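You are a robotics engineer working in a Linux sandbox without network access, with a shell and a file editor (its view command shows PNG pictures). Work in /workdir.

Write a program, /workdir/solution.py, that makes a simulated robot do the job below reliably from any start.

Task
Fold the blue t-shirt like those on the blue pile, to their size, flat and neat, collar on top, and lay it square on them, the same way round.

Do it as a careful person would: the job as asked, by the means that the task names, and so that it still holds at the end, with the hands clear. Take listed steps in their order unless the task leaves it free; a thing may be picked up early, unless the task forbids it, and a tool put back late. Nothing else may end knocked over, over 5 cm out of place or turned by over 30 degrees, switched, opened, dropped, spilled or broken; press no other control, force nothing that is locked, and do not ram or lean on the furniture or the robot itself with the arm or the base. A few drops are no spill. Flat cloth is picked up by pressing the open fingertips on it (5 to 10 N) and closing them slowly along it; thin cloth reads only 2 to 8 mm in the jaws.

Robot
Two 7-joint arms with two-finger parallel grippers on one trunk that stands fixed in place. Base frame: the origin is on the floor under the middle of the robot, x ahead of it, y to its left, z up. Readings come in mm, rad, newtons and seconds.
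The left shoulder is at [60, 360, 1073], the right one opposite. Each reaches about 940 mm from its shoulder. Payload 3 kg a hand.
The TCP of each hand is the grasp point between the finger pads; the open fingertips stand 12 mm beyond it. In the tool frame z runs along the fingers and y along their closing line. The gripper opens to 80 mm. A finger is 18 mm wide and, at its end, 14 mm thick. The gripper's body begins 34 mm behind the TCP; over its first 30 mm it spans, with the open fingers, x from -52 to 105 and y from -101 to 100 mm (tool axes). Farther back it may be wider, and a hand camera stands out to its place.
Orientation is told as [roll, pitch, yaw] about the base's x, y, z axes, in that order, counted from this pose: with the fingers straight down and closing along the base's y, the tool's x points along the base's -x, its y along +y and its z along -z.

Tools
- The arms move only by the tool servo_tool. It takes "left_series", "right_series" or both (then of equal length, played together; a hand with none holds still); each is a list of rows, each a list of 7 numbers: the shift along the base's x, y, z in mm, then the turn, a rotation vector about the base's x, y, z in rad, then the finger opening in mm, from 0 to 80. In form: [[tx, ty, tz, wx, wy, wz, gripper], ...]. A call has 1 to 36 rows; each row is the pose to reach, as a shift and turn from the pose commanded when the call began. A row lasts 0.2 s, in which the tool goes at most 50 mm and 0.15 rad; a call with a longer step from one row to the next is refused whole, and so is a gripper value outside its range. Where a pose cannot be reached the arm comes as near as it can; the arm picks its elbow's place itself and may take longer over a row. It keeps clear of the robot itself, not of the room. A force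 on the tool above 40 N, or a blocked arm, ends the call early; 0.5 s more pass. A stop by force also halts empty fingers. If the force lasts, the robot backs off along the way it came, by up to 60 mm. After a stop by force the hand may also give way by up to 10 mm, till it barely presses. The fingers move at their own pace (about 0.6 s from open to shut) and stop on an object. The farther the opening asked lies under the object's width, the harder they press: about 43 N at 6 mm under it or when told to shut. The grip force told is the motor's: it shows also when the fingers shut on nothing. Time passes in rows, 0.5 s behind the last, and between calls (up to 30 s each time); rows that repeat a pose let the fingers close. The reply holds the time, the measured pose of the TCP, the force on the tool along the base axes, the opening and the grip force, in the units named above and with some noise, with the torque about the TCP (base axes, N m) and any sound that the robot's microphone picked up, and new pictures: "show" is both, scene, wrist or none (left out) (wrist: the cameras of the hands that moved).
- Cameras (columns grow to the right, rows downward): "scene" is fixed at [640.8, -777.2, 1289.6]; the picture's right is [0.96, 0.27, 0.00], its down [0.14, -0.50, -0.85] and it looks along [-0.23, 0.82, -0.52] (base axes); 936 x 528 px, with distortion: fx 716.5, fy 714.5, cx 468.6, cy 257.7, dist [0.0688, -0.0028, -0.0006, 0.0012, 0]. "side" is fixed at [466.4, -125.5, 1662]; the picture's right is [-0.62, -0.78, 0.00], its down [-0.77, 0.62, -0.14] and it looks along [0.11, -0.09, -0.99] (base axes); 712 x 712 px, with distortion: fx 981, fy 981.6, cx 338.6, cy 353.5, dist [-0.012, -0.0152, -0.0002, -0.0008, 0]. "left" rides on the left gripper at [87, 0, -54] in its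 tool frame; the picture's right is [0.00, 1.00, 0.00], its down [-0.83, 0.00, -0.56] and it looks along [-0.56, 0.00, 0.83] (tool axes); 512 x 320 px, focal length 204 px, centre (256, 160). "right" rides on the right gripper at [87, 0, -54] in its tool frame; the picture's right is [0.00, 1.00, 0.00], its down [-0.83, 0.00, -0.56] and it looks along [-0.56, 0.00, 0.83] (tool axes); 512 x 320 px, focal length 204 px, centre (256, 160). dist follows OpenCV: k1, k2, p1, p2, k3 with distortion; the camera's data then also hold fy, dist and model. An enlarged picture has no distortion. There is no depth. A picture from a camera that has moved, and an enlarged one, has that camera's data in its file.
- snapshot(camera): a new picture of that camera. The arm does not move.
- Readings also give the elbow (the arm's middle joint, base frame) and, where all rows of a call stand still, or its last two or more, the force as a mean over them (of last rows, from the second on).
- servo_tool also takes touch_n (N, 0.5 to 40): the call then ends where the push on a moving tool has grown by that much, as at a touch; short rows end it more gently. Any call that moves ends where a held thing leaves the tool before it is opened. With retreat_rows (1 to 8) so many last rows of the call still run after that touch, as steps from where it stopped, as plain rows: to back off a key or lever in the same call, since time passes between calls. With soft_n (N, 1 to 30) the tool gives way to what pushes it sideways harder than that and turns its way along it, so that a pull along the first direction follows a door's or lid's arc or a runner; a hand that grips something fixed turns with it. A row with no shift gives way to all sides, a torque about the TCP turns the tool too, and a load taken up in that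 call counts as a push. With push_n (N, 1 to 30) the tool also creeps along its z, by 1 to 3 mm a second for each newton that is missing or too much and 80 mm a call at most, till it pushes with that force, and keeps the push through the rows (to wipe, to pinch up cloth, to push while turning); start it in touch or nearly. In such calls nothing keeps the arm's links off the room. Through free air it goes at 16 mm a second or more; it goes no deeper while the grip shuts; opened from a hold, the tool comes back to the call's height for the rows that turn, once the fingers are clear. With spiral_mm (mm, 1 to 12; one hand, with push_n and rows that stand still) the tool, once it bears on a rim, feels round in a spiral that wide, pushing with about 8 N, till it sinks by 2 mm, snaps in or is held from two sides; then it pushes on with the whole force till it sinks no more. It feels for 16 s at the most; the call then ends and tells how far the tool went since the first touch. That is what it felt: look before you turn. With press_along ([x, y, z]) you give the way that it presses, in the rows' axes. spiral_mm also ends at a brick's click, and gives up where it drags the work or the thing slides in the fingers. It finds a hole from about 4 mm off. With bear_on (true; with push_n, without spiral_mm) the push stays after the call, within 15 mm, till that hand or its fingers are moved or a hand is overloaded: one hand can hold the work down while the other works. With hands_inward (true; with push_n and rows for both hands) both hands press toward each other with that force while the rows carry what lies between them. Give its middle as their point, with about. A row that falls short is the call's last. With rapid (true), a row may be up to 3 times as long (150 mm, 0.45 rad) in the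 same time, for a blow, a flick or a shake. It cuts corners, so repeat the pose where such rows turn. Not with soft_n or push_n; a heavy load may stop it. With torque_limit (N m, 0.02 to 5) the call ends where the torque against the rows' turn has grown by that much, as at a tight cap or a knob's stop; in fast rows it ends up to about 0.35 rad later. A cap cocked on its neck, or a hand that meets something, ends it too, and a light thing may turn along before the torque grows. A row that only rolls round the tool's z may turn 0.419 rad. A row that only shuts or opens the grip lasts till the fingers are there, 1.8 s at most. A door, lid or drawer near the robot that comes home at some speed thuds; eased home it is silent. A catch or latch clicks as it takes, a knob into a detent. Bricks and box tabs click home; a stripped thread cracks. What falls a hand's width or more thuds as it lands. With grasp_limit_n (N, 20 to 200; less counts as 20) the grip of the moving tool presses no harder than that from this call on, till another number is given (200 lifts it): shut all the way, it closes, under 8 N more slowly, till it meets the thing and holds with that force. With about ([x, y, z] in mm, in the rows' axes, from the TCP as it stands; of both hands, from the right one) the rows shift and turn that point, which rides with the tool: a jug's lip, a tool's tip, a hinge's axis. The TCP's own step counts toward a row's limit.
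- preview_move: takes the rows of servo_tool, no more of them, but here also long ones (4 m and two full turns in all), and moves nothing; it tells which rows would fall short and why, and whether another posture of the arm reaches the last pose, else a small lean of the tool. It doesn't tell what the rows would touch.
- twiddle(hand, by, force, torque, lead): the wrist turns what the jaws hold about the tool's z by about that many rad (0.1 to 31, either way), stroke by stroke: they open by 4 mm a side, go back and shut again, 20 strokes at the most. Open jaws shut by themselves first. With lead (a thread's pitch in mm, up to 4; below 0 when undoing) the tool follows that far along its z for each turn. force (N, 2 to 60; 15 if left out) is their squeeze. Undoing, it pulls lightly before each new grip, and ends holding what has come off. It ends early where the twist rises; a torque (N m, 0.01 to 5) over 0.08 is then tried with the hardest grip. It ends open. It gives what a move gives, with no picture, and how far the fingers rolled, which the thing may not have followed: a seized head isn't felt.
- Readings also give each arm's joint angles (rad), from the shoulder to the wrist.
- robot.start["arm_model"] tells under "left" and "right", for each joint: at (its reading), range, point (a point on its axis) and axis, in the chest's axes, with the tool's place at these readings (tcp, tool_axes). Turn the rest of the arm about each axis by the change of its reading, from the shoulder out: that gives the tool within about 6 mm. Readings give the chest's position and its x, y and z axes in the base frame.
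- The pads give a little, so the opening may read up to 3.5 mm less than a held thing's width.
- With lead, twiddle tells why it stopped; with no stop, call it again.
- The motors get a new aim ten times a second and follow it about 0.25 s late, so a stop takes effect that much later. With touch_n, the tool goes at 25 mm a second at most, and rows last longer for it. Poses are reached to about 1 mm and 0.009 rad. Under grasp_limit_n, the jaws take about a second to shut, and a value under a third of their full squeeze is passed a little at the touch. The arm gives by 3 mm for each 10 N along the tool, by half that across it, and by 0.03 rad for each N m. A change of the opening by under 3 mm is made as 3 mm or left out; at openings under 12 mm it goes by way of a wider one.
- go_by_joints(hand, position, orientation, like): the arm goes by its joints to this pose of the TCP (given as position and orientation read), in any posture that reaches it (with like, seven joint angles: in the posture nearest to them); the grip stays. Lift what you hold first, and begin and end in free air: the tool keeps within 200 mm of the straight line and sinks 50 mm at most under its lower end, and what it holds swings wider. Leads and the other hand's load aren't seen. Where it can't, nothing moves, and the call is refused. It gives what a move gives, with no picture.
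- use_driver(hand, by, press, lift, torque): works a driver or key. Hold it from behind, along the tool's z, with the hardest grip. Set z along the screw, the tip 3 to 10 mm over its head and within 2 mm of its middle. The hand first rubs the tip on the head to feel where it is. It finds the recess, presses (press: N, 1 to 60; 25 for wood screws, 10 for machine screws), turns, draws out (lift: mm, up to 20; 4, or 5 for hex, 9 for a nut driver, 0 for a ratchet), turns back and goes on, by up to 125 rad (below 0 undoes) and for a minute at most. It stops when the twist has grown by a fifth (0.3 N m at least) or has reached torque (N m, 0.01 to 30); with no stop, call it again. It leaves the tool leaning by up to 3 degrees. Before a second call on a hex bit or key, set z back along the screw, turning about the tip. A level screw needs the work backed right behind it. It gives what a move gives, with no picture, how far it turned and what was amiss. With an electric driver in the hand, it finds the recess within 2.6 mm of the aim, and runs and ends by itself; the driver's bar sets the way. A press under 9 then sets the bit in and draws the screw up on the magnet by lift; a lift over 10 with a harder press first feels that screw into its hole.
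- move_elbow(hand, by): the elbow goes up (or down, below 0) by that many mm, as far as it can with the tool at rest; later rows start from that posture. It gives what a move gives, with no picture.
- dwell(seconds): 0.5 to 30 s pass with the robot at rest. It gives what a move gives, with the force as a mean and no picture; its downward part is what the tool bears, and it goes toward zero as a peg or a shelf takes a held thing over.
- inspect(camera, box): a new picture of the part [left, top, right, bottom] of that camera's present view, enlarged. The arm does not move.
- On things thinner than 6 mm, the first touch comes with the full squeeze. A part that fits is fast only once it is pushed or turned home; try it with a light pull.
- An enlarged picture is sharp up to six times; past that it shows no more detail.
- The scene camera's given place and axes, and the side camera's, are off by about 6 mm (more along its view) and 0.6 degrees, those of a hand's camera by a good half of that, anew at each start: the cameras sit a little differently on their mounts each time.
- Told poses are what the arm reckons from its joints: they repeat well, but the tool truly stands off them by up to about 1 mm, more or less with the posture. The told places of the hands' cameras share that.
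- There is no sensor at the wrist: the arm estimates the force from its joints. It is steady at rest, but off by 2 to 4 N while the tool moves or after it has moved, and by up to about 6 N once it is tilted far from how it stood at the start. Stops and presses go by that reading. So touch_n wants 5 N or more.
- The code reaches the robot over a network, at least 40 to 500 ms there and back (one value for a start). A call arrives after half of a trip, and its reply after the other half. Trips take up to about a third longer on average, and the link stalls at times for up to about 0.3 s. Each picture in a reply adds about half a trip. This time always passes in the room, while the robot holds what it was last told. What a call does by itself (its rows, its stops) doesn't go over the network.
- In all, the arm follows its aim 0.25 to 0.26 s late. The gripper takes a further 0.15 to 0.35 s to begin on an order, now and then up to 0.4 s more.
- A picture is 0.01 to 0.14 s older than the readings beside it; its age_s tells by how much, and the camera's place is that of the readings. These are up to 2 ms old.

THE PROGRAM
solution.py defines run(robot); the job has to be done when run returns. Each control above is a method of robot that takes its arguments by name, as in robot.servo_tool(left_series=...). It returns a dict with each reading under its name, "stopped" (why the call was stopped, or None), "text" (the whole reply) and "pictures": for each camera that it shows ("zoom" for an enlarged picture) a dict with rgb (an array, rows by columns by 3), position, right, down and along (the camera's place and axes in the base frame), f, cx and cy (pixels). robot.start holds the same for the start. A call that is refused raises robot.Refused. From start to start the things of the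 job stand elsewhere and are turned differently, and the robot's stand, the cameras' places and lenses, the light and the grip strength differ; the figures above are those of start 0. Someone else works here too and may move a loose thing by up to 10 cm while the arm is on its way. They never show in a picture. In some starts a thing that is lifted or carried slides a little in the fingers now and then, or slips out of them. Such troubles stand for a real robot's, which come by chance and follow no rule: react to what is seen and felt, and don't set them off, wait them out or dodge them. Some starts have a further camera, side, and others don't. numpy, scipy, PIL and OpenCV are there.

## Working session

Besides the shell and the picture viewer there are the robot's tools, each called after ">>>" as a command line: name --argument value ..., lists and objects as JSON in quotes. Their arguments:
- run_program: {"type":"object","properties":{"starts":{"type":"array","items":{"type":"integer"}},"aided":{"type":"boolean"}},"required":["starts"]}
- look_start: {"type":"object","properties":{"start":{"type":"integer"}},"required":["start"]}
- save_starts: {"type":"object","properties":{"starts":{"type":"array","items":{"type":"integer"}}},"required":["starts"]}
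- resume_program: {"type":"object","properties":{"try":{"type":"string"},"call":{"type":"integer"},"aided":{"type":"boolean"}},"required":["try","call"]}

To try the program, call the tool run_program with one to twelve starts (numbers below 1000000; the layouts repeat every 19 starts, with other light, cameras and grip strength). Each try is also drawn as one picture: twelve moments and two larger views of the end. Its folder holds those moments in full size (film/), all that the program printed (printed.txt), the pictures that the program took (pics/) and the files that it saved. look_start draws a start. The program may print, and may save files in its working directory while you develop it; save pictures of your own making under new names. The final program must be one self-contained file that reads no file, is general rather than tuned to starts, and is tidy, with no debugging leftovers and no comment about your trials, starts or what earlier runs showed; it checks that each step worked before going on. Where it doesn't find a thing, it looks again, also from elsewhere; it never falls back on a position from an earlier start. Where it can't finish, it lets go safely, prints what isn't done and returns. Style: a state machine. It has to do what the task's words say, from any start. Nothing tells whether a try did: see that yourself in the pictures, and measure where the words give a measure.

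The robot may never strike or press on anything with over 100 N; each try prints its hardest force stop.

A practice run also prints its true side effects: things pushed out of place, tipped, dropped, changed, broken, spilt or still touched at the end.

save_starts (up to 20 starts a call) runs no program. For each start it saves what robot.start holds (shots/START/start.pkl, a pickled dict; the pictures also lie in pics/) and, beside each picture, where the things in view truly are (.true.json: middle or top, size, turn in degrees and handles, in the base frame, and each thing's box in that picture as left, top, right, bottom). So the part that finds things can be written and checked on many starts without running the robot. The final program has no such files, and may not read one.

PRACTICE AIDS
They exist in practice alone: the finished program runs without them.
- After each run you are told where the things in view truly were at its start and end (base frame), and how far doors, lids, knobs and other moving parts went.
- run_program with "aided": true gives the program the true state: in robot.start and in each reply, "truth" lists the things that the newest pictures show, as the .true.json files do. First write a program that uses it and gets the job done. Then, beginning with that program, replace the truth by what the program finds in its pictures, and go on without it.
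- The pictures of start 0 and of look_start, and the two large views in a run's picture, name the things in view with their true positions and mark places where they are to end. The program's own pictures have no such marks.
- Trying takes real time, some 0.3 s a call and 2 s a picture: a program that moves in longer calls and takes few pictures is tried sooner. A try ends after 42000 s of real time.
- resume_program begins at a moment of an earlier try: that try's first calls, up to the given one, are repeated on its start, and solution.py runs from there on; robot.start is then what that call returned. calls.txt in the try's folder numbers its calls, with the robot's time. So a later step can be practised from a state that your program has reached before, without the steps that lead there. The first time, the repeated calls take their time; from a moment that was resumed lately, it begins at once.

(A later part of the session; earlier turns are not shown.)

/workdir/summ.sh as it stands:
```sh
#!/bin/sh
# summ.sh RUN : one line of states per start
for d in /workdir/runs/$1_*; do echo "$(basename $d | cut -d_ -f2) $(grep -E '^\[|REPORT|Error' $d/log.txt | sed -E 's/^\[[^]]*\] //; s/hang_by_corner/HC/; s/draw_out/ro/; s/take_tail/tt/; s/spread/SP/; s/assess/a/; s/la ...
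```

>>> run_program --starts '[38,39,40,41,43,44,47,48,50,52,54,56]' --aided true

```text
start 38: the program ran to its end; ended at 539 s after 178 calls; force stops 0; side effects: none; picture: runs/016_start38/film.png
truly, at the start (base frame, mm): blue t-shirt middle [603.0, -240.0, 762.0], its own corners (two of the hem, then the upper outer ends) [[551.0, -262.0, 743.0], [607.0, -234.0, 742.0], [634.0, -303.0, 741.0], [561.0, -124.0, 742.0]], the middle of its top edge [649.0, -206.0, 742.0], 22% lying open; yellow cloth middle [706.0, -567.0, 761.0], its own corners [[640.0, -506.0, 741.0], [594.0, -568.0, 761.0], [812.0, -644.0, 743.0], [751.0, -455.0, 743.0]], 24% lying open; red pilot middle [538.0, 272.0, 758.0], turned -90.0 degrees
truly, at the end (base frame, mm): blue t-shirt middle [529.0, -273.0, 747.0], its own corners (two of the hem, then the upper outer ends) [[498.0, -475.0, 761.0], [606.0, -324.0, 750.0], [455.0, -35.0, 744.0], [726.0, -356.0, 750.0]], the middle of its top edge [621.0, -131.0, 742.0], 58% lying open; black engine middle [503.0, 482.0, 757.0], turned -96.0 degrees

start 39: the program ran to its end; ended at 523 s after 186 calls; force stops 0; side effects: none; picture: runs/016_start39/film.png
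truly, at the start (base frame, mm): blue t-shirt middle [570.0, -127.0, 762.0], its own corners (two of the hem, then the upper outer ends) [[517.0, -144.0, 743.0], [575.0, -122.0, 742.0], [595.0, -193.0, 741.0], [542.0, -7.0, 741.0]], the middle of its top edge [621.0, -98.0, 742.0], 22% lying open; folded blue t-shirt middle [610.0, 154.0, 771.0], turned -74.0 degrees; folded blue t-shirt middle [620.0, 165.0, 750.0], turned -76.0 degrees; yellow cloth middle [606.0, -517.0, 761.0], its own corners [[540.0, -456.0, 741.0], [494.0, -518.0, 761.0], [712.0, -594.0, 743.0], [651.0, -405.0, 743.0]], 24% lying open; red pilot middle [438.0, 322.0, 758.0], turned -90.0 degrees; blue pilot middle [578.0, 322.0, 758.0], turned -90.0 degrees; wing strut middle [690.0, 325.0, 792.0], turned -90.0 degrees; wing thumb nut middle [508.0, 372.0, 746.0], turned -90.0 degrees; brass sleeve middle [578.0, 382.0, 762.0], turned -90.0 degrees; wing strut middle [690.0, 363.0, 792.0], turned -90.0 degrees; wooden propeller middle [644.0, 382.0, 768.0], turned -90.0 degrees
truly, at the end (base frame, mm): blue t-shirt middle [559.0, -171.0, 750.0], its own corners (two of the hem, then the upper outer ends) [[462.0, -423.0, 750.0], [653.0, -220.0, 768.0], [461.0, 63.0, 767.0], [754.0, -265.0, 743.0]], the middle of its top edge [574.0, -96.0, 742.0], 48% lying open; biplane fuselage middle [568.0, 627.0, 812.0], turned -90.0 degrees; black engine middle [403.0, 532.0, 757.0], turned -96.0 degrees; yellow cloth middle [606.0, -517.0, 761.0], its own corners [[540.0, -456.0, 741.0], [494.0, -518.0, 761.0], [712.0, -594.0, 743.0], [651.0, -405.0, 743.0]], 24% lying open

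start 40: the program ran to its end; ended at 575 s after 168 calls; force stops 0; side effects: none; picture: runs/016_start40/film.png
truly, at the start (base frame, mm): blue t-shirt middle [562.0, 8.0, 762.0], its own corners (two of the hem, then the upper outer ends) [[510.0, -12.0, 743.0], [567.0, 13.0, 742.0], [590.0, -56.0, 741.0], [526.0, 126.0, 742.0]], the middle of its top edge [610.0, 40.0, 742.0], 22% lying open; yellow cloth middle [656.0, -367.0, 761.0], its own corners [[590.0, -306.0, 741.0], [544.0, -368.0, 761.0], [762.0, -444.0, 743.0], [701.0, -255.0, 743.0]], 24% lying open; folded blue t-shirt middle [685.0, 255.0, 771.0], turned -111.0 degrees; folded blue t-shirt middle [694.0, 259.0, 750.0], turned -114.0 degrees; wing strut middle [740.0, 475.0, 792.0], turned -90.0 degrees; blue pilot middle [628.0, 472.0, 758.0], turned -90.0 degrees; wing strut middle [740.0, 513.0, 792.0], turned -90.0 degrees; wooden propeller middle [694.0, 532.0, 768.0], turned -90.0 degrees; red pilot middle [488.0, 472.0, 758.0], turned -90.0 degrees; brass sleeve middle [628.0, 532.0, 762.0], turned -90.0 degrees; wing strut middle [740.0, 551.0, 792.0], turned -90.0 degrees; wing thumb nut middle [558.0, 522.0, 746.0], turned -90.0 degrees; strut block middle [718.0, 532.0, 755.0], turned -90.0 degrees; wing strut middle [740.0, 589.0, 792.0], turned -90.0 degrees; brass sleeve middle [628.0, 582.0, 762.0], turned -90.0 degrees
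truly, at the end (base frame, mm): blue t-shirt middle [512.0, -64.0, 746.0], its own corners (two of the hem, then the upper outer ends) [[442.0, 199.0, 747.0], [635.0, -14.0, 758.0], [455.0, -311.0, 746.0], [687.0, 48.0, 745.0]], the middle of its top edge [588.0, -196.0, 742.0], 59% lying open; red tail fin middle [478.0, 562.0, 768.0], turned -82.0 degrees; black engine middle [453.0, 682.0, 757.0], turned -96.0 degrees; red pilot middle [488.0, 472.0, 758.0], turned -90.0 degrees; wing thumb nut middle [558.0, 582.0, 746.0], turned -90.0 degrees; wing thumb nut middle [558.0, 522.0, 746.0], turned -90.0 degrees; brass sleeve middle [628.0, 582.0, 762.0], turned -90.0 degrees

start 41: the program ran to its end; ended at 522 s after 166 calls; force stops 0; side effects: none; picture: runs/016_start41/film.png
truly, at the start (base frame, mm): blue t-shirt middle [614.0, -239.0, 762.0], its own corners (two of the hem, then the upper outer ends) [[573.0, -277.0, 743.0], [616.0, -232.0, 742.0], [664.0, -288.0, 741.0], [537.0, -143.0, 741.0]], the middle of its top edge [647.0, -192.0, 742.0], 22% lying open; folded blue t-shirt middle [492.0, 58.0, 771.0], turned -90.0 degrees; folded blue t-shirt middle [502.0, 61.0, 750.0], turned -93.0 degrees; yellow cloth middle [606.0, -617.0, 761.0], its own corners [[540.0, -556.0, 741.0], [494.0, -618.0, 761.0], [712.0, -694.0, 743.0], [651.0, -505.0, 743.0]], 24% lying open; blue pilot middle [578.0, 222.0, 758.0], turned -90.0 degrees; wing strut middle [690.0, 225.0, 792.0], turned -90.0 degrees; red pilot middle [438.0, 222.0, 758.0], turned -90.0 degrees; wing strut middle [690.0, 263.0, 792.0], turned -90.0 degrees; wooden propeller middle [644.0, 282.0, 768.0], turned -90.0 degrees; brass sleeve middle [578.0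, 282.0, 762.0], turned -90.0 degrees; wing thumb nut middle [508.0, 272.0, 746.0], turned -90.0 degrees; strut block middle [668.0, 282.0, 755.0], turned -90.0 degrees; wing strut middle [690.0, 301.0, 792.0], turned -90.0 degrees; brass sleeve middle [578.0, 332.0, 762.0], turned -90.0 degrees; wing strut middle [690.0, 339.0, 792.0], turned -90.0 degrees; red tail fin middle [428.0, 312.0, 768.0], turned -82.0 degrees
truly, at the end (base frame, mm): blue t-shirt middle [450.0, -278.0, 747.0], its own corners (two of the hem, then the upper outer ends) [[357.0, -1.0, 743.0], [583.0, -214.0, 747.0], [419.0, -479.0, 752.0], [629.0, -195.0, 742.0]], the middle of its top edge [517.0, -424.0, 742.0], 58% lying open; biplane fuselage middle [568.0, 527.0, 812.0], turned -90.0 degrees; yellow cloth middle [606.0, -617.0, 761.0], its own corners [[540.0, -556.0, 741.0], [494.0, -618.0, 761.0], [712.0, -694.0, 743.0], [651.0, -505.0, 743.0]], 24% lying open; black engine middle [403.0, 432.0, 757.0], turned -96.0 degrees

start 43: the program ran to its end; ended at 565 s after 194 calls; force stops 0; side effects: none; picture: runs/016_start43/film.png
truly, at the start (base frame, mm): blue t-shirt middle [550.0, -214.0, 762.0], its own corners (two of the hem, then the upper outer ends) [[496.0, -227.0, 743.0], [555.0, -209.0, 742.0], [570.0, -281.0, 741.0], [528.0, -93.0, 742.0]], the middle of its top edge [602.0, -188.0, 742.0], 22% lying open; yellow cloth middle [606.0, -517.0, 761.0], its own corners [[540.0, -456.0, 741.0], [494.0, -518.0, 761.0], [712.0, -594.0, 743.0], [651.0, -405.0, 743.0]], 24% lying open; folded blue t-shirt middle [516.0, 126.0, 771.0], turned -110.0 degrees; folded blue t-shirt middle [525.0, 129.0, 750.0], turned -113.0 degrees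; wing strut middle [690.0, 325.0, 792.0], turned -90.0 degrees; wing strut middle [690.0, 363.0, 792.0], turned -90.0 degrees; blue pilot middle [578.0, 322.0, 758.0], turned -90.0 degrees; wooden propeller middle [644.0, 382.0, 768.0], turned -90.0 degrees; wing strut middle [690.0, 401.0, 792.0], turned -90.0 degrees; brass sleeve middle [578.0, 382.0, 762.0], turned -90.0 degrees; strut block middle [668.0, 382.0, 755.0], turned -90.0 degrees; red pilot middle [438.0, 322.0, 758.0], turned -90.0 degrees; wing strut middle [690.0, 439.0, 792.0], turned -90.0 degrees; wing thumb nut middle [508.0, 372.0, 746.0], turned -90.0 degrees; brass sleeve middle [578.0, 432.0, 762.0], turned -90.0 degrees
truly, at the end (base frame, mm): blue t-shirt middle [626.0, -190.0, 754.0], its own corners (two of the hem, then the upper outer ends) [[468.0, -78.0, 755.0], [766.0, -76.0, 744.0], [780.0, -209.0, 741.0], [466.0, -303.0, 741.0]], the middle of its top edge [609.0, -255.0, 744.0], 49% lying open; biplane fuselage middle [568.0, 627.0, 812.0], turned -90.0 degrees; black engine middle [403.0, 532.0, 757.0], turned -96.0 degrees; yellow cloth middle [605.0, -517.0, 760.0], its own corners [[531.0, -442.0, 741.0], [494.0, -518.0, 761.0], [712.0, -594.0, 743.0], [651.0, -406.0, 743.0]], 24% lying open

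start 44: the program ran to its end; ended at 615 s after 181 calls; force stops 0; side effects: none; picture: runs/016_start44/film.png
truly, at the start (base frame, mm): blue t-shirt middle [505.0, 0.0, 762.0], its own corners (two of the hem, then the upper outer ends) [[450.0, -8.0, 743.0], [510.0, 4.0, 742.0], [519.0, -69.0, 741.0], [495.0, 122.0, 741.0]], the middle of its top edge [559.0, 20.0, 742.0], 22% lying open; folded blue t-shirt middle [579.0, 271.0, 771.0], turned -62.0 degrees; yellow cloth middle [555.0, -367.0, 761.0], its own corners [[490.0, -306.0, 741.0], [444.0, -368.0, 761.0], [662.0, -444.0, 743.0], [601.0, -256.0, 743.0]], 24% lying open; folded blue t-shirt middle [585.0, 275.0, 750.0], turned -64.0 degrees; wing strut middle [640.0, 475.0, 792.0], turned -90.0 degrees; blue pilot middle [528.0, 472.0, 758.0], turned -90.0 degrees; wing strut middle [640.0, 513.0, 792.0], turned -90.0 degrees
truly, at the end (base frame, mm): blue t-shirt middle [594.0, -48.0, 745.0], its own corners (two of the hem, then the upper outer ends) [[796.0, 92.0, 760.0], [752.0, -205.0, 761.0], [490.0, -216.0, 741.0], [492.0, 106.0, 741.0]], the middle of its top edge [397.0, -36.0, 743.0], 87% lying open; brass sleeve middle [528.0, 582.0, 762.0], turned -90.0 degrees; brass sleeve middle [528.0, 532.0, 762.0], turned -90.0 degrees; wing thumb nut middle [458.0, 582.0, 746.0], turned -90.0 degrees; red tail fin middle [378.0, 562.0, 768.0], turned -82.0 degrees; wing strut middle [640.0, 589.0, 792.0], turned -90.0 degrees; wooden propeller middle [594.0, 532.0, 768.0], turned -90.0 degrees; wing thumb nut middle [458.0, 522.0, 746.0], turned -90.0 degrees; wing strut middle [640.0, 551.0, 792.0], turned -90.0 degrees; black engine middle [353.0, 682.0, 757.0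], turned -96.0 degrees; red pilot middle [388.0, 472.0, 758.0], turned -90.0 degrees; wing strut middle [640.0, 513.0, 792.0], turned -90.0 degrees; blue pilot middle [528.0, 472.0, 758.0], turned -90.0 degrees; biplane fuselage middle [518.0, 777.0, 812.0], turned -90.0 degrees; wing strut middle [640.0, 475.0, 792.0], turned -90.0 degrees

start 47: the program ran to its end; ended at 533 s after 191 calls; force stops 0; side effects: none; picture: runs/016_start47/film.png
truly, at the start (base frame, mm): blue t-shirt middle [538.0, 11.0, 762.0], its own corners (two of the hem, then the upper outer ends) [[488.0, -14.0, 743.0], [542.0, 17.0, 742.0], [573.0, -50.0, 741.0], [490.0, 125.0, 742.0]], the middle of its top edge [583.0, 48.0, 742.0], 22% lying open; folded blue t-shirt middle [628.0, 299.0, 771.0], turned -63.0 degrees; folded blue t-shirt middle [635.0, 304.0, 750.0], turned -66.0 degrees; yellow cloth middle [605.0, -317.0, 761.0], its own corners [[540.0, -256.0, 741.0], [494.0, -318.0, 761.0], [712.0, -394.0, 743.0], [651.0, -205.0, 743.0]], 24% lying open; red pilot middle [438.0, 522.0, 758.0], turned -90.0 degrees; blue pilot middle [578.0, 522.0, 758.0], turned -90.0 degrees; wing strut middle [690.0, 525.0, 792.0], turned -90.0 degrees; wing thumb nut middle [508.0, 572.0, 746.0], turned -90.0 degrees; brass sleeve middle [578.0, 582.0, 762.0], turned -90.0 degrees; wing strut middle [690.0, 563.0, 792.0], turned -90.0 degrees; wooden propeller middle [644.0, 582.0, 768.0], turned -90.0 degrees; red tail fin middle [428.0, 612.0, 768.0], turned -82.0 degrees; wing thumb nut middle [508.0, 632.0, 746.0], turned -90.0 degrees; strut block middle [668.0, 582.0, 755.0], turned -90.0 degrees; brass sleeve middle [578.0, 632.0, 762.0], turned -90.0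 degrees; wing strut middle [690.0, 601.0, 792.0], turned -90.0 degrees
truly, at the end (base frame, mm): blue t-shirt middle [571.0, -15.0, 745.0], its own corners (two of the hem, then the upper outer ends) [[778.0, 136.0, 745.0], [795.0, -160.0, 743.0], [503.0, -185.0, 741.0], [492.0, 150.0, 747.0]], the middle of its top edge [371.0, -10.0, 743.0], 86% lying open; red tail fin middle [428.0, 612.0, 768.0], turned -82.0 degrees; red pilot middle [438.0, 522.0, 758.0], turned -90.0 degrees; wing thumb nut middle [508.0, 572.0, 746.0], turned -90.0 degrees; wing thumb nut middle [508.0, 632.0, 746.0], turned -90.0 degrees; brass sleeve middle [578.0, 582.0, 762.0], turned -90.0 degrees; brass sleeve middle [578.0, 632.0, 762.0], turned -90.0 degrees; black engine middle [403.0, 732.0, 757.0], turned -96.0 degrees; blue pilot middle [578.0, 522.0, 758.0], turned -90.0 degrees; wooden propeller middle [644.0, 582.0, 768.0], turned -90.0 degrees

start 48: the program ran to its end; ended at 583 s after 190 calls; force stops 1, the hardest at 40 N; side effects: none; picture: runs/016_start48/film.png
truly, at the start (base frame, mm): blue t-shirt middle [611.0, -177.0, 762.0], its own corners (two of the hem, then the upper outer ends) [[567.0, -210.0, 743.0], [614.0, -170.0, 742.0], [657.0, -230.0, 741.0], [543.0, -74.0, 742.0]], the middle of its top edge [648.0, -132.0, 742.0], 22% lying open; folded blue t-shirt middle [736.0, 150.0, 771.0], turned -118.0 degrees; folded blue t-shirt middle [745.0, 153.0, 750.0], turned -120.0 degrees; wing strut middle [790.0, 325.0, 792.0], turned -90.0 degrees; blue pilot middle [678.0, 322.0, 758.0], turned -90.0 degrees; wing strut middle [790.0, 363.0, 792.0], turned -90.0 degrees; red pilot middle [538.0, 322.0, 758.0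], turned -90.0 degrees; wooden propeller middle [744.0, 382.0, 768.0], turned -90.0 degrees; brass sleeve middle [678.0, 382.0, 762.0], turned -90.0 degrees; wing thumb nut middle [608.0, 372.0, 746.0], turned -90.0 degrees; wing strut middle [790.0, 401.0, 792.0], turned -90.0 degrees; strut block middle [768.0, 382.0, 755.0], turned -90.0 degrees; yellow cloth middle [705.0, -517.0, 761.0], its own corners [[640.0, -456.0, 741.0], [594.0, -518.0, 761.0], [812.0, -594.0, 743.0], [751.0, -406.0, 743.0]], 24% lying open; brass sleeve middle [678.0, 432.0, 762.0], turned -90.0 degrees; wing strut middle [790.0, 439.0, 792.0], turned -90.0 degrees; wing thumb nut middle [608.0, 432.0, 746.0], turned -90.0 degrees
truly, at the end (base frame, mm): blue t-shirt middle [558.0, -179.0, 747.0], its own corners (two of the hem, then the upper outer ends) [[652.0, -226.0, 751.0], [499.0, -423.0, 742.0], [751.0, -284.0, 745.0], [501.0, 67.0, 750.0]], the middle of its top edge [650.0, -45.0, 742.0], 61% lying open; black engine middle [503.0, 532.0, 757.0], turned -96.0 degrees

start 50: the program ran to its end; ended at 589 s after 209 calls; force stops 0; side effects: none; picture: runs/016_start50/film.png
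truly, at the start (base frame, mm): blue t-shirt middle [718.0, -219.0, 762.0], its own corners (two of the hem, then the upper outer ends) [[664.0, -232.0, 743.0], [723.0, -214.0, 742.0], [738.0, -286.0, 741.0], [696.0, -98.0, 742.0]], the middle of its top edge [769.0, -193.0, 742.0], 22% lying open; folded blue t-shirt middle [743.0, 155.0, 771.0], turned -65.0 degrees; red pilot middle [588.0, 322.0, 758.0], turned -90.0 degrees; folded blue t-shirt middle [750.0, 161.0, 750.0], turned -68.0 degrees; yellow cloth middle [756.0, -517.0, 761.0], its own corners [[690.0, -456.0, 741.0], [644.0, -518.0, 761.0], [862.0, -594.0, 743.0], [801.0, -405.0, 743.0]], 24% lying open; blue pilot middle [728.0, 322.0, 758.0], turned -90.0 degrees; wing thumb nut middle [658.0, 372.0, 746.0], turned -90.0 degrees; red tail fin middle [578.0, 412.0, 768.0], turned -82.0 degrees
truly, at the end (base frame, mm): blue t-shirt middle [729.0, -213.0, 758.0], its own corners (two of the hem, then the upper outer ends) [[817.0, -162.0, 742.0], [716.0, -226.0, 741.0], [733.0, -40.0, 741.0], [779.0, -418.0, 748.0]], the middle of its top edge [781.0, -245.0, 768.0], 29% lying open; black engine middle [553.0, 532.0, 757.0], turned -96.0 degrees

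start 52: the program ran to its end; ended at 511 s after 181 calls; force stops 0; side effects: none; picture: runs/016_start52/film.png
truly, at the start (base frame, mm): blue t-shirt middle [475.0, 61.0, 762.0], its own corners (two of the hem, then the upper outer ends) [[426.0, 36.0, 743.0], [479.0, 67.0, 742.0], [511.0, 1.0, 741.0], [426.0, 174.0, 741.0]], the middle of its top edge [519.0, 98.0, 742.0], 22% lying open; yellow cloth middle [505.0, -317.0, 761.0], its own corners [[440.0, -256.0, 741.0], [394.0, -318.0, 761.0], [612.0, -394.0, 743.0], [551.0, -205.0, 743.0]], 24% lying open; folded blue t-shirt middle [386.0, 326.0, 771.0], turned -98.0 degrees; folded blue t-shirt middle [396.0, 322.0, 750.0], turned -101.0 degrees; wing strut middle [590.0, 525.0, 792.0], turned -90.0 degrees; blue pilot middle [478.0, 522.0, 758.0], turned -90.0 degrees
truly, at the end (base frame, mm): blue t-shirt middle [451.0, -28.0, 748.0], its own corners (two of the hem, then the upper outer ends) [[270.0, 101.0, 743.0], [579.0, 128.0, 749.0], [613.0, -145.0, 745.0], [297.0, -181.0, 744.0]], the middle of its top edge [457.0, -65.0, 742.0], 64% lying open; wing strut middle [590.0, 601.0, 792.0], turned -90.0 degrees; wooden propeller middle [544.0, 582.0, 768.0], turned -90.0 degrees; wing strut middle [590.0, 563.0, 792.0], turned -90.0 degrees; wing strut middle [590.0, 639.0, 792.0], turned -90.0 degrees; brass sleeve middle [478.0, 582.0, 762.0], turned -90.0 degrees; brass sleeve middle [478.0, 632.0, 762.0], turned -90.0 degrees; wing strut middle [590.0, 525.0, 792.0], turned -90.0 degrees; blue pilot middle [478.0, 522.0, 758.0], turned -90.0 degrees; wing thumb nut middle [408.0, 572.0, 746.0], turned -90.0 degrees; wing thumb nut middle [408.0, 632.0, 746.0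], turned -90.0 degrees; red tail fin middle [328.0, 612.0, 768.0], turned -82.0 degrees; red pilot middle [338.0, 522.0, 758.0], turned -90.0 degrees; strut block middle [568.0, 582.0, 755.0], turned -90.0 degrees

start 54: the program ran to its end; ended at 557 s after 183 calls; force stops 0; side effects: none; picture: runs/016_start54/film.png
truly, at the start (base frame, mm): blue t-shirt middle [583.0, -279.0, 762.0], its own corners (two of the hem, then the upper outer ends) [[536.0, -308.0, 743.0], [586.0, -272.0, 742.0], [624.0, -336.0, 741.0], [525.0, -170.0, 742.0]], the middle of its top edge [624.0, -238.0, 742.0], 22% lying open; folded blue t-shirt middle [534.0, -9.0, 771.0], turned -112.0 degrees; folded blue t-shirt middle [544.0, -5.0, 750.0], turned -115.0 degrees; yellow cloth middle [606.0, -667.0, 761.0], its own corners [[540.0, -606.0, 741.0], [494.0, -668.0, 761.0], [712.0, -744.0, 743.0], [651.0, -555.0, 743.0]], 24% lying open; wing strut middle [690.0, 175.0, 792.0], turned -90.0 degrees; blue pilot middle [578.0, 172.0, 758.0], turned -90.0 degrees; red pilot middle [438.0, 172.0, 758.0], turned -90.0 degrees; wing strut middle [690.0, 213.0, 792.0], turned -90.0 degrees; wooden propeller middle [644.0, 232.0, 768.0], turned -90.0 degrees; brass sleeve middle [578.0, 232.0, 762.0], turned -90.0 degrees
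truly, at the end (base frame, mm): blue t-shirt middle [514.0, -300.0, 746.0], its own corners (two of the hem, then the upper outer ends) [[492.0, -585.0, 742.0], [710.0, -388.0, 747.0], [576.0, -142.0, 772.0], [629.0, -296.0, 742.0]], the middle of its top edge [438.0, -127.0, 742.0], 58% lying open; biplane fuselage middle [568.0, 477.0, 812.0], turned -90.0 degrees; yellow cloth middle [606.0, -666.0, 760.0], its own corners [[511.0, -584.0, 741.0], [494.0, -668.0, 761.0], [712.0, -744.0, 743.0], [678.0, -556.0, 741.0]], 25% lying open

start 56: the program ran to its end; ended at 560 s after 191 calls; force stops 1, the hardest at 40 N; side effects: none; picture: runs/016_start56/film.png
truly, at the start (base frame, mm): blue t-shirt middle [452.0, 21.0, 762.0], its own corners (two of the hem, then the upper outer ends) [[401.0, -1.0, 743.0], [457.0, 27.0, 742.0], [483.0, -42.0, 741.0], [412.0, 137.0, 741.0]], the middle of its top edge [499.0, 54.0, 742.0], 22% lying open; folded blue t-shirt middle [480.0, 290.0, 771.0], turned -95.0 degrees; folded blue t-shirt middle [490.0, 288.0, 750.0], turned -98.0 degrees; yellow cloth middle [556.0, -367.0, 761.0], its own corners [[490.0, -306.0, 741.0], [444.0, -368.0, 761.0], [662.0, -444.0, 743.0], [601.0, -255.0, 743.0]], 24% lying open; wing strut middle [640.0, 475.0, 792.0], turned -90.0 degrees; blue pilot middle [528.0, 472.0, 758.0], turned -90.0 degrees; wing strut middle [640.0, 513.0, 792.0], turned -90.0 degrees
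truly, at the end (base frame, mm): blue t-shirt middle [413.0, -25.0, 746.0], its own corners (two of the hem, then the upper outer ends) [[366.0, -298.0, 760.0], [575.0, -160.0, 742.0], [522.0, 166.0, 744.0], [515.0, -11.0, 757.0]], the middle of its top edge [323.0, 154.0, 759.0], 62% lying open; brass sleeve middle [528.0, 582.0, 762.0], turned -90.0 degrees; brass sleeve middle [528.0, 532.0, 762.0], turned -90.0 degrees; wing thumb nut middle [458.0, 582.0, 746.0], turned -90.0 degrees; red tail fin middle [378.0, 562.0, 768.0], turned -82.0 degrees; wing strut middle [640.0, 589.0, 792.0], turned -90.0 degrees; wooden propeller middle [594.0, 532.0, 768.0], turned -90.0 degrees; wing strut middle [640.0, 551.0, 792.0], turned -90.0 degrees; wing thumb nut middle [458.0, 522.0, 746.0], turned -90.0 degrees; black engine middle [353.0, 682.0, 757.0], turned -96.0 degrees; wing strut middle [640.0, 513.0, 792.0], turned -90.0 degrees; red pilot middle [388.0, 472.0, 758.0], turned -90.0 degrees; blue pilot middle [528.0, 472.0, 758.0], turned -90.0 degrees; biplane fuselage middle [518.0, 777.0, 812.0], turned -90.0 degrees; wing strut middle [640.0, 475.0, 792.0], turned -90.0 degrees
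```

```bash
cd /workdir; ./summ.sh 016 2; grep -H "hem \[" runs/016_*/log.txt | sed 's/runs.016_start//; s/.log.txt://' | cut -c1-150
```

```text
start38   a HC ro tt ro tt SP a HC ro tt ro tt SP a HEM a FS FH a SP a SP a HC ro tt SP a REPORT Not done: the shirt could not be SP, folded and laid on the pile.  [3968/531 #175]
start39   a HC ro tt ro tt SP recover a HC ro tt ro tt SP a SP a SP a HC ro tt ro tt SP a SP a SP a REPORT Not done: the shirt could not be SP, folded and laid on the pile.  [3942/516 #184]
   !! #59 stopped in row 4 (right hand): the held thing left the tool; the commanded pose is now the measured one
start40   a HC ro tt ro tt SP recover a HC ro tt ro tt SP a SP a HEM a SIDE a HEM a HEM a SP  [4174/529 #158]
   !! #50 stopped in row 4 (left hand): the held thing left the tool; the commanded pose is now the measured one
start41   a HC ro recover a HC ro tt ro tt SP a SP a HEM a FS FH a SP a HC ro tt ro tt SP a REPORT Not done: the shirt could not be SP, folded and laid on the pile.  [3813/507 #163]
   !! #27 stopped in row 4 (right hand): the held thing left the tool; the commanded pose is now the measured one
   !! #115 left hand out of reach, approached as far as the arm can: row 5 (row 5: the arm would meet the other arm; short by 14.0 mm and 0.0 rad)
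start43   a HC ro tt ro tt SP a SP a HEM a HEM a FS FH a SP a HC ro tt ro tt SP a HEM a SIDE a REPORT Not done: the shirt could not be SP, folded and laid on the pile.  [4026/555 #191]
start44   a HC ro tt ro tt SP a HEM a FS FH a SP a HC ro tt ro tt SP a SP a HEM a HEM  [4039/567 #171]
start47   a HC ro tt ro tt SP a HEM a HEM a HEM a HEM a SP a SP a HC ro tt ro tt SP a SP a HEM a REPORT Not done: the shirt could not be SP, folded and laid on the pile.  [3887/526 #189]
start48   a HC ro tt ro tt SP a SP a SP a HEM a HC ro tt SP a SP a HEM a SP a HC ro tt ro tt SP  [4188/550 #181]
   !! #124 stopped in row 8 (right hand): the force on the tool passed its limit at 40 N (the readings are from after the stop); the commanded pose is now the measured on
start50   a HC ro tt ro tt SP a SP a HEM a SP a HC ro tt SP a SP a HEM a FS FH a SP a HC ro tt ro tt SP  [4062/559 #201]
   !! #207 stopped in row 3 (left hand): the held thing left the tool; the commanded pose is now the measured one
start52   a HC ro tt ro tt SP a SP a HEM a FS FH a SP a HC ro tt ro tt SP a HEM a SIDE a REPORT Not done: the shirt could not be SP, folded and laid on the pile.  [3771/504 #179]
   !! #103 stopped in row 4 (left hand): the arm was blocked (arm near the other arm); the commanded pose is now the measured one
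   !! #104 stopped in row 1 (left hand): the arm was blocked (arm near the other arm); the commanded pose is now the measured one
start54   a HC ro tt ro tt SP a SP a HEM a FS FH a SP a HC ro tt ro tt SP a HEM a SP a REPORT Not done: the shirt could not be SP, folded and laid on the pile.  [3961/543 #180]
   !! #107 left hand out of reach, approached as far as the arm can: row 23 (row 23: the arm would meet the other arm; short by 15.0 mm and 0.017 rad)
start56   a HC ro tt ro tt SP a HC ro tt ro tt SP a SP a HEM a SIDE a HEM a HEM a SP a HC ro tt SP a REPORT Not done: the shirt could not be SP, folded and laid on the pile.  [4145/551 #187]
   !! #173 stopped in row 5 (right hand): the force on the tool passed its limit at 40 N (the readings are from after the stop); the commanded pose is now the measured on
38   hem [[697, -114], [754, -417]] iou 0.66 [309, -340] 0.18 ne+0:0.0 sl+1:0.1 sh+1:0.0 he+1:1.0 sl-1:0.3 sh-1:0.0 he-1:1.0
38   hem [[877, -81], [843, -395]] iou 0.96 [438, -207] -0.07 ne+0:1.0 sl+1:1.0 sh+1:1.0 he+1:1.0 sl-1:0.3 sh-1:1.0 he-1:1.0
39   hem [[716, -313], [450, -396]] iou 0.70 [468, 60] -1.34 ne+0:0.3 sl+1:0.7 sh+1:0.4 he+1:1.0 sl-1:0.0 sh-1:0.0 he-1:0.1
40   hem [[706, 96], [723, -202]] iou 0.71 [287, -69] 0.04 ne+0:0.0 sl+1:0.3 sh+1:0.0 he+1:0.9 sl-1:0.5 sh-1:0.0 he-1:0.9
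40   hem [[813, 103], [809, -206]] iou 0.96 [384, -45] -0.01 ne+0:1.0 sl+1:0.5 sh+1:1.0 he+1:1.0 sl-1:0.9 sh-1:1.0 he-1:1.0
40   hem [[408, 67], [726, 85]] iou 0.70 [608, -343] 1.65 ne+0:0.0 sl+1:0.1 sh+1:0.0 he+1:1.0 sl-1:0.3 sh-1:0.0 he-1:0.8
40   hem [[814, 108], [816, -205]] iou 0.92 [391, -59] 0.01 ne+0:0.3 sl+1:0.4 sh+1:0.1 he+1:1.0 sl-1:0.7 sh-1:0.9 he-1:1.0
40   hem [[813, 109], [812, -206]] iou 0.93 [391, -49] -0.02 ne+0:0.5 sl+1:0.6 sh+1:0.7 he+1:0.9 sl-1:0.6 sh-1:1.0 he-1:0.9
41   hem [[643, -99], [663, -407]] iou 0.71 [232, -272] 0.05 ne+0:0.0 sl+1:0.2 sh+1:0.0 he+1:0.9 sl-1:0.5 sh-1:0.0 he-1:1.0
41   hem [[801, -122], [804, -431]] iou 0.93 [376, -263] -0.04 ne+0:1.0 sl+1:0.2 sh+1:1.0 he+1:1.0 sl-1:0.3 sh-1:1.0 he-1:1.0
43   hem [[684, -7], [736, -297]] iou 0.61 [288, -225] 0.20 ne+0:0.0 sl+1:0.0 sh+1:0.0 he+1:0.3 sl-1:0.3 sh-1:0.0 he-1:1.0
43   hem [[810, -1], [881, -302]] iou 0.94 [425, -236] 0.20 ne+0:1.0 sl+1:0.3 sh+1:1.0 he+1:1.0 sl-1:0.4 sh-1:1.0 he-1:1.0
43   hem [[801, -9], [875, -306]] iou 0.92 [422, -234] 0.21 ne+0:0.9 sl+1:0.3 sh+1:1.0 he+1:0.6 sl-1:0.4 sh-1:0.9 he-1:1.0
43   hem [[713, 8], [731, -305]] iou 0.68 [301, -182] 0.08 ne+0:0.0 sl+1:0.3 sh+1:0.0 he+1:1.0 sl-1:0.2 sh-1:0.0 he-1:0.9
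43   hem [[811, -4], [880, -306]] iou 0.94 [432, -246] 0.22 ne+0:1.0 sl+1:0.3 sh+1:1.0 he+1:1.0 sl-1:0.5 sh-1:1.0 he-1:1.0
44   hem [[599, 128], [667, -164]] iou 0.73 [222, -124] 0.24 ne+0:0.0 sl+1:0.6 sh+1:0.0 he+1:1.0 sl-1:0.8 sh-1:0.0 he-1:0.7
44   hem [[797, 107], [817, -192]] iou 0.93 [365, -58] 0.02 ne+0:1.0 sl+1:0.6 sh+1:1.0 he+1:1.0 sl-1:0.4 sh-1:1.0 he-1:0.6
44   hem [[622, -270], [306, -233]] iou 0.91 [510, 165] -1.70 ne+0:0.8 sl+1:0.4 sh+1:0.6 he+1:0.9 sl-1:0.2 sh-1:0.9 he-1:1.0
44   hem [[784, 115], [795, -190]] iou 0.92 [374, -63] 0.08 ne+0:0.6 sl+1:0.2 sh+1:0.3 he+1:0.9 sl-1:0.4 sh-1:0.1 he-1:0.9
47   hem [[660, 126], [650, -172]] iou 0.68 [227, -15] -0.02 ne+0:0.0 sl+1:0.4 sh+1:0.0 he+1:1.0 sl-1:0.1 sh-1:0.0 he-1:0.9
47   hem [[782, 154], [793, -159]] iou 0.94 [364, -21] 0.03 ne+0:1.0 sl+1:0.5 sh+1:1.0 he+1:1.0 sl-1:0.2 sh-1:1.0 he-1:1.0
47   hem [[782, 148], [795, -165]] iou 0.91 [372, -11] -0.01 ne+0:1.0 sl+1:0.2 sh+1:1.0 he+1:0.7 sl-1:0.2 sh-1:1.0 he-1:1.0
47   hem [[788, 150], [799, -160]] iou 0.89 [369, -13] 0.01 ne+0:0.1 sl+1:0.1 sh+1:0.0 he+1:1.0 sl-1:0.1 sh-1:0.0 he-1:1.0
47   hem [[793, 150], [788, -174]] iou 0.88 [372, -3] -0.02 ne+0:0.0 sl+1:0.2 sh+1:0.0 he+1:1.0 sl-1:0.1 sh-1:0.0 he-1:1.0
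47   hem [[362, 191], [657, 108]] iou 0.74 [399, -261] 1.34 ne+0:0.7 sl+1:0.0 sh+1:0.0 he+1:0.4 sl-1:0.8 sh-1:1.0 he-1:1.0
48   hem [[755, -17], [772, -320]] iou 0.72 [340, -190] 0.05 ne+0:0.0 sl+1:0.4 sh+1:0.0 he+1:0.9 sl-1:0.5 sh-1:0.0 he-1:0.9
48   hem [[865, -9], [859, -328]] iou 0.92 [431, -168] -0.01 ne+0:0.9 sl+1:0.2 sh+1:0.9 he+1:1.0 sl-1:0.5 sh-1:1.0 he-1:1.0
48   hem [[741, -14], [755, -321]] iou 0.72 [336, -182] 0.02 ne+0:0.0 sl+1:0.1 sh+1:0.0 he+1:0.8 sl-1:0.6 sh-1:0.0 he-1:0.8
48   hem [[876, -12], [853, -325]] iou 0.91 [448, -139] -0.08 ne+0:0.3 sl+1:0.2 sh+1:0.0 he+1:1.0 sl-1:0.3 sh-1:1.0 he-1:1.0
50   hem [[788, -12], [821, -289]] iou 0.72 [385, -187] 0.08 ne+0:0.0 sl+1:0.6 sh+1:0.0 he+1:0.6 sl-1:0.4 sh-1:0.0 he-1:0.7
50   hem [[897, 11], [928, -274]] iou 0.92 [490, -173] 0.10 ne+0:1.0 sl+1:0.2 sh+1:0.9 he+1:0.8 sl-1:0.4 sh-1:0.9 he-1:0.9
50   hem [[789, 4], [819, -291]] iou 0.74 [384, -189] 0.11 ne+0:0.0 sl+1:0.4 sh+1:0.0 he+1:0.9 sl-1:0.5 sh-1:0.0 he-1:0.9
50   hem [[901, 21], [925, -261]] iou 0.94 [491, -171] 0.12 ne+0:1.0 sl+1:0.3 sh+1:1.0 he+1:0.8 sl-1:0.9 sh-1:1.0 he-1:0.8
52   hem [[615, 148], [656, -155]] iou 0.73 [212, -54] 0.12 ne+0:0.0 sl+1:0.3 sh+1:0.0 he+1:1.0 sl-1:0.5 sh-1:0.0 he-1:0.9
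52   hem [[798, 118], [796, -196]] iou 0.93 [373, -9] -0.07 ne+0:0.8 sl+1:0.4 sh+1:1.0 he+1:0.9 sl-1:0.4 sh-1:1.0 he-1:1.0
52   hem [[609, 116], [642, -193]] iou 0.69 [206, -66] 0.08 ne+0:0.0 sl+1:0.1 sh+1:0.0 he+1:0.8 sl-1:0.4 sh-1:0.0 he-1:1.0
52   hem [[798, 136], [781, -180]] iou 0.93 [374, 9] -0.07 ne+0:1.0 sl+1:0.4 sh+1:1.0 he+1:0.6 sl-1:0.5 sh-1:1.0 he-1:1.0
54   hem [[690, -167], [714, -471]] iou 0.62 [289, -379] 0.13 ne+0:0.0 sl+1:0.1 sh+1:0.0 he+1:1.0 sl-1:0.0 sh-1:0.0 he-1:0.6
54   hem [[816, -128], [877, -426]] iou 0.93 [439, -387] 0.26 ne+0:1.0 sl+1:0.4 sh+1:0.9 he+1:1.0 sl-1:0.5 sh-1:1.0 he-1:0.8
54   hem [[673, -108], [742, -409]] iou 0.69 [299, -364] 0.25 ne+0:0.0 sl+1:0.2 sh+1:0.0 he+1:0.9 sl-1:0.2 sh-1:0.0 he-1:1.0
54   hem [[837, -122], [880, -436]] iou 0.93 [436, -358] 0.18 ne+0:0.8 sl+1:0.3 sh+1:1.0 he+1:1.0 sl-1:0.5 sh-1:0.9 he-1:1.0
56   hem [[613, -167], [364, -285]] iou 0.72 [318, 175] -1.21 ne+0:0.6 sl+1:1.0 sh+1:1.0 he+1:1.0 sl-1:0.0 sh-1:0.0 he-1:0.1
56   hem [[800, 89], [788, -213]] iou 0.89 [372, -45] -0.06 ne+0:1.0 sl+1:0.3 sh+1:1.0 he+1:1.0 sl-1:0.2 sh-1:0.0 he-1:0.4
56   hem [[332, 89], [625, 137]] iou 0.67 [567, -292] 1.80 ne+0:0.0 sl+1:0.0 sh+1:0.0 he+1:0.4 sl-1:0.0 sh-1:0.0 he-1:0.8
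56   hem [[811, 103], [786, -210]] iou 0.89 [380, -34] -0.04 ne+0:0.7 sl+1:0.1 sh+1:0.4 he+1:1.0 sl-1:0.2 sh-1:1.0 he-1:0.9
56   hem [[781, 112], [792, -209]] iou 0.91 [373, -80] 0.07 ne+0:0.9 sl+1:0.1 sh+1:0.9 he+1:1.0 sl-1:0.2 sh-1:1.0 he-1:0.8
```

```bash
cd /workdir; python3 tops.py 330 6 $(ls runs/016_*/top_*lay_by_hem* )
```

```text
(no output)
```

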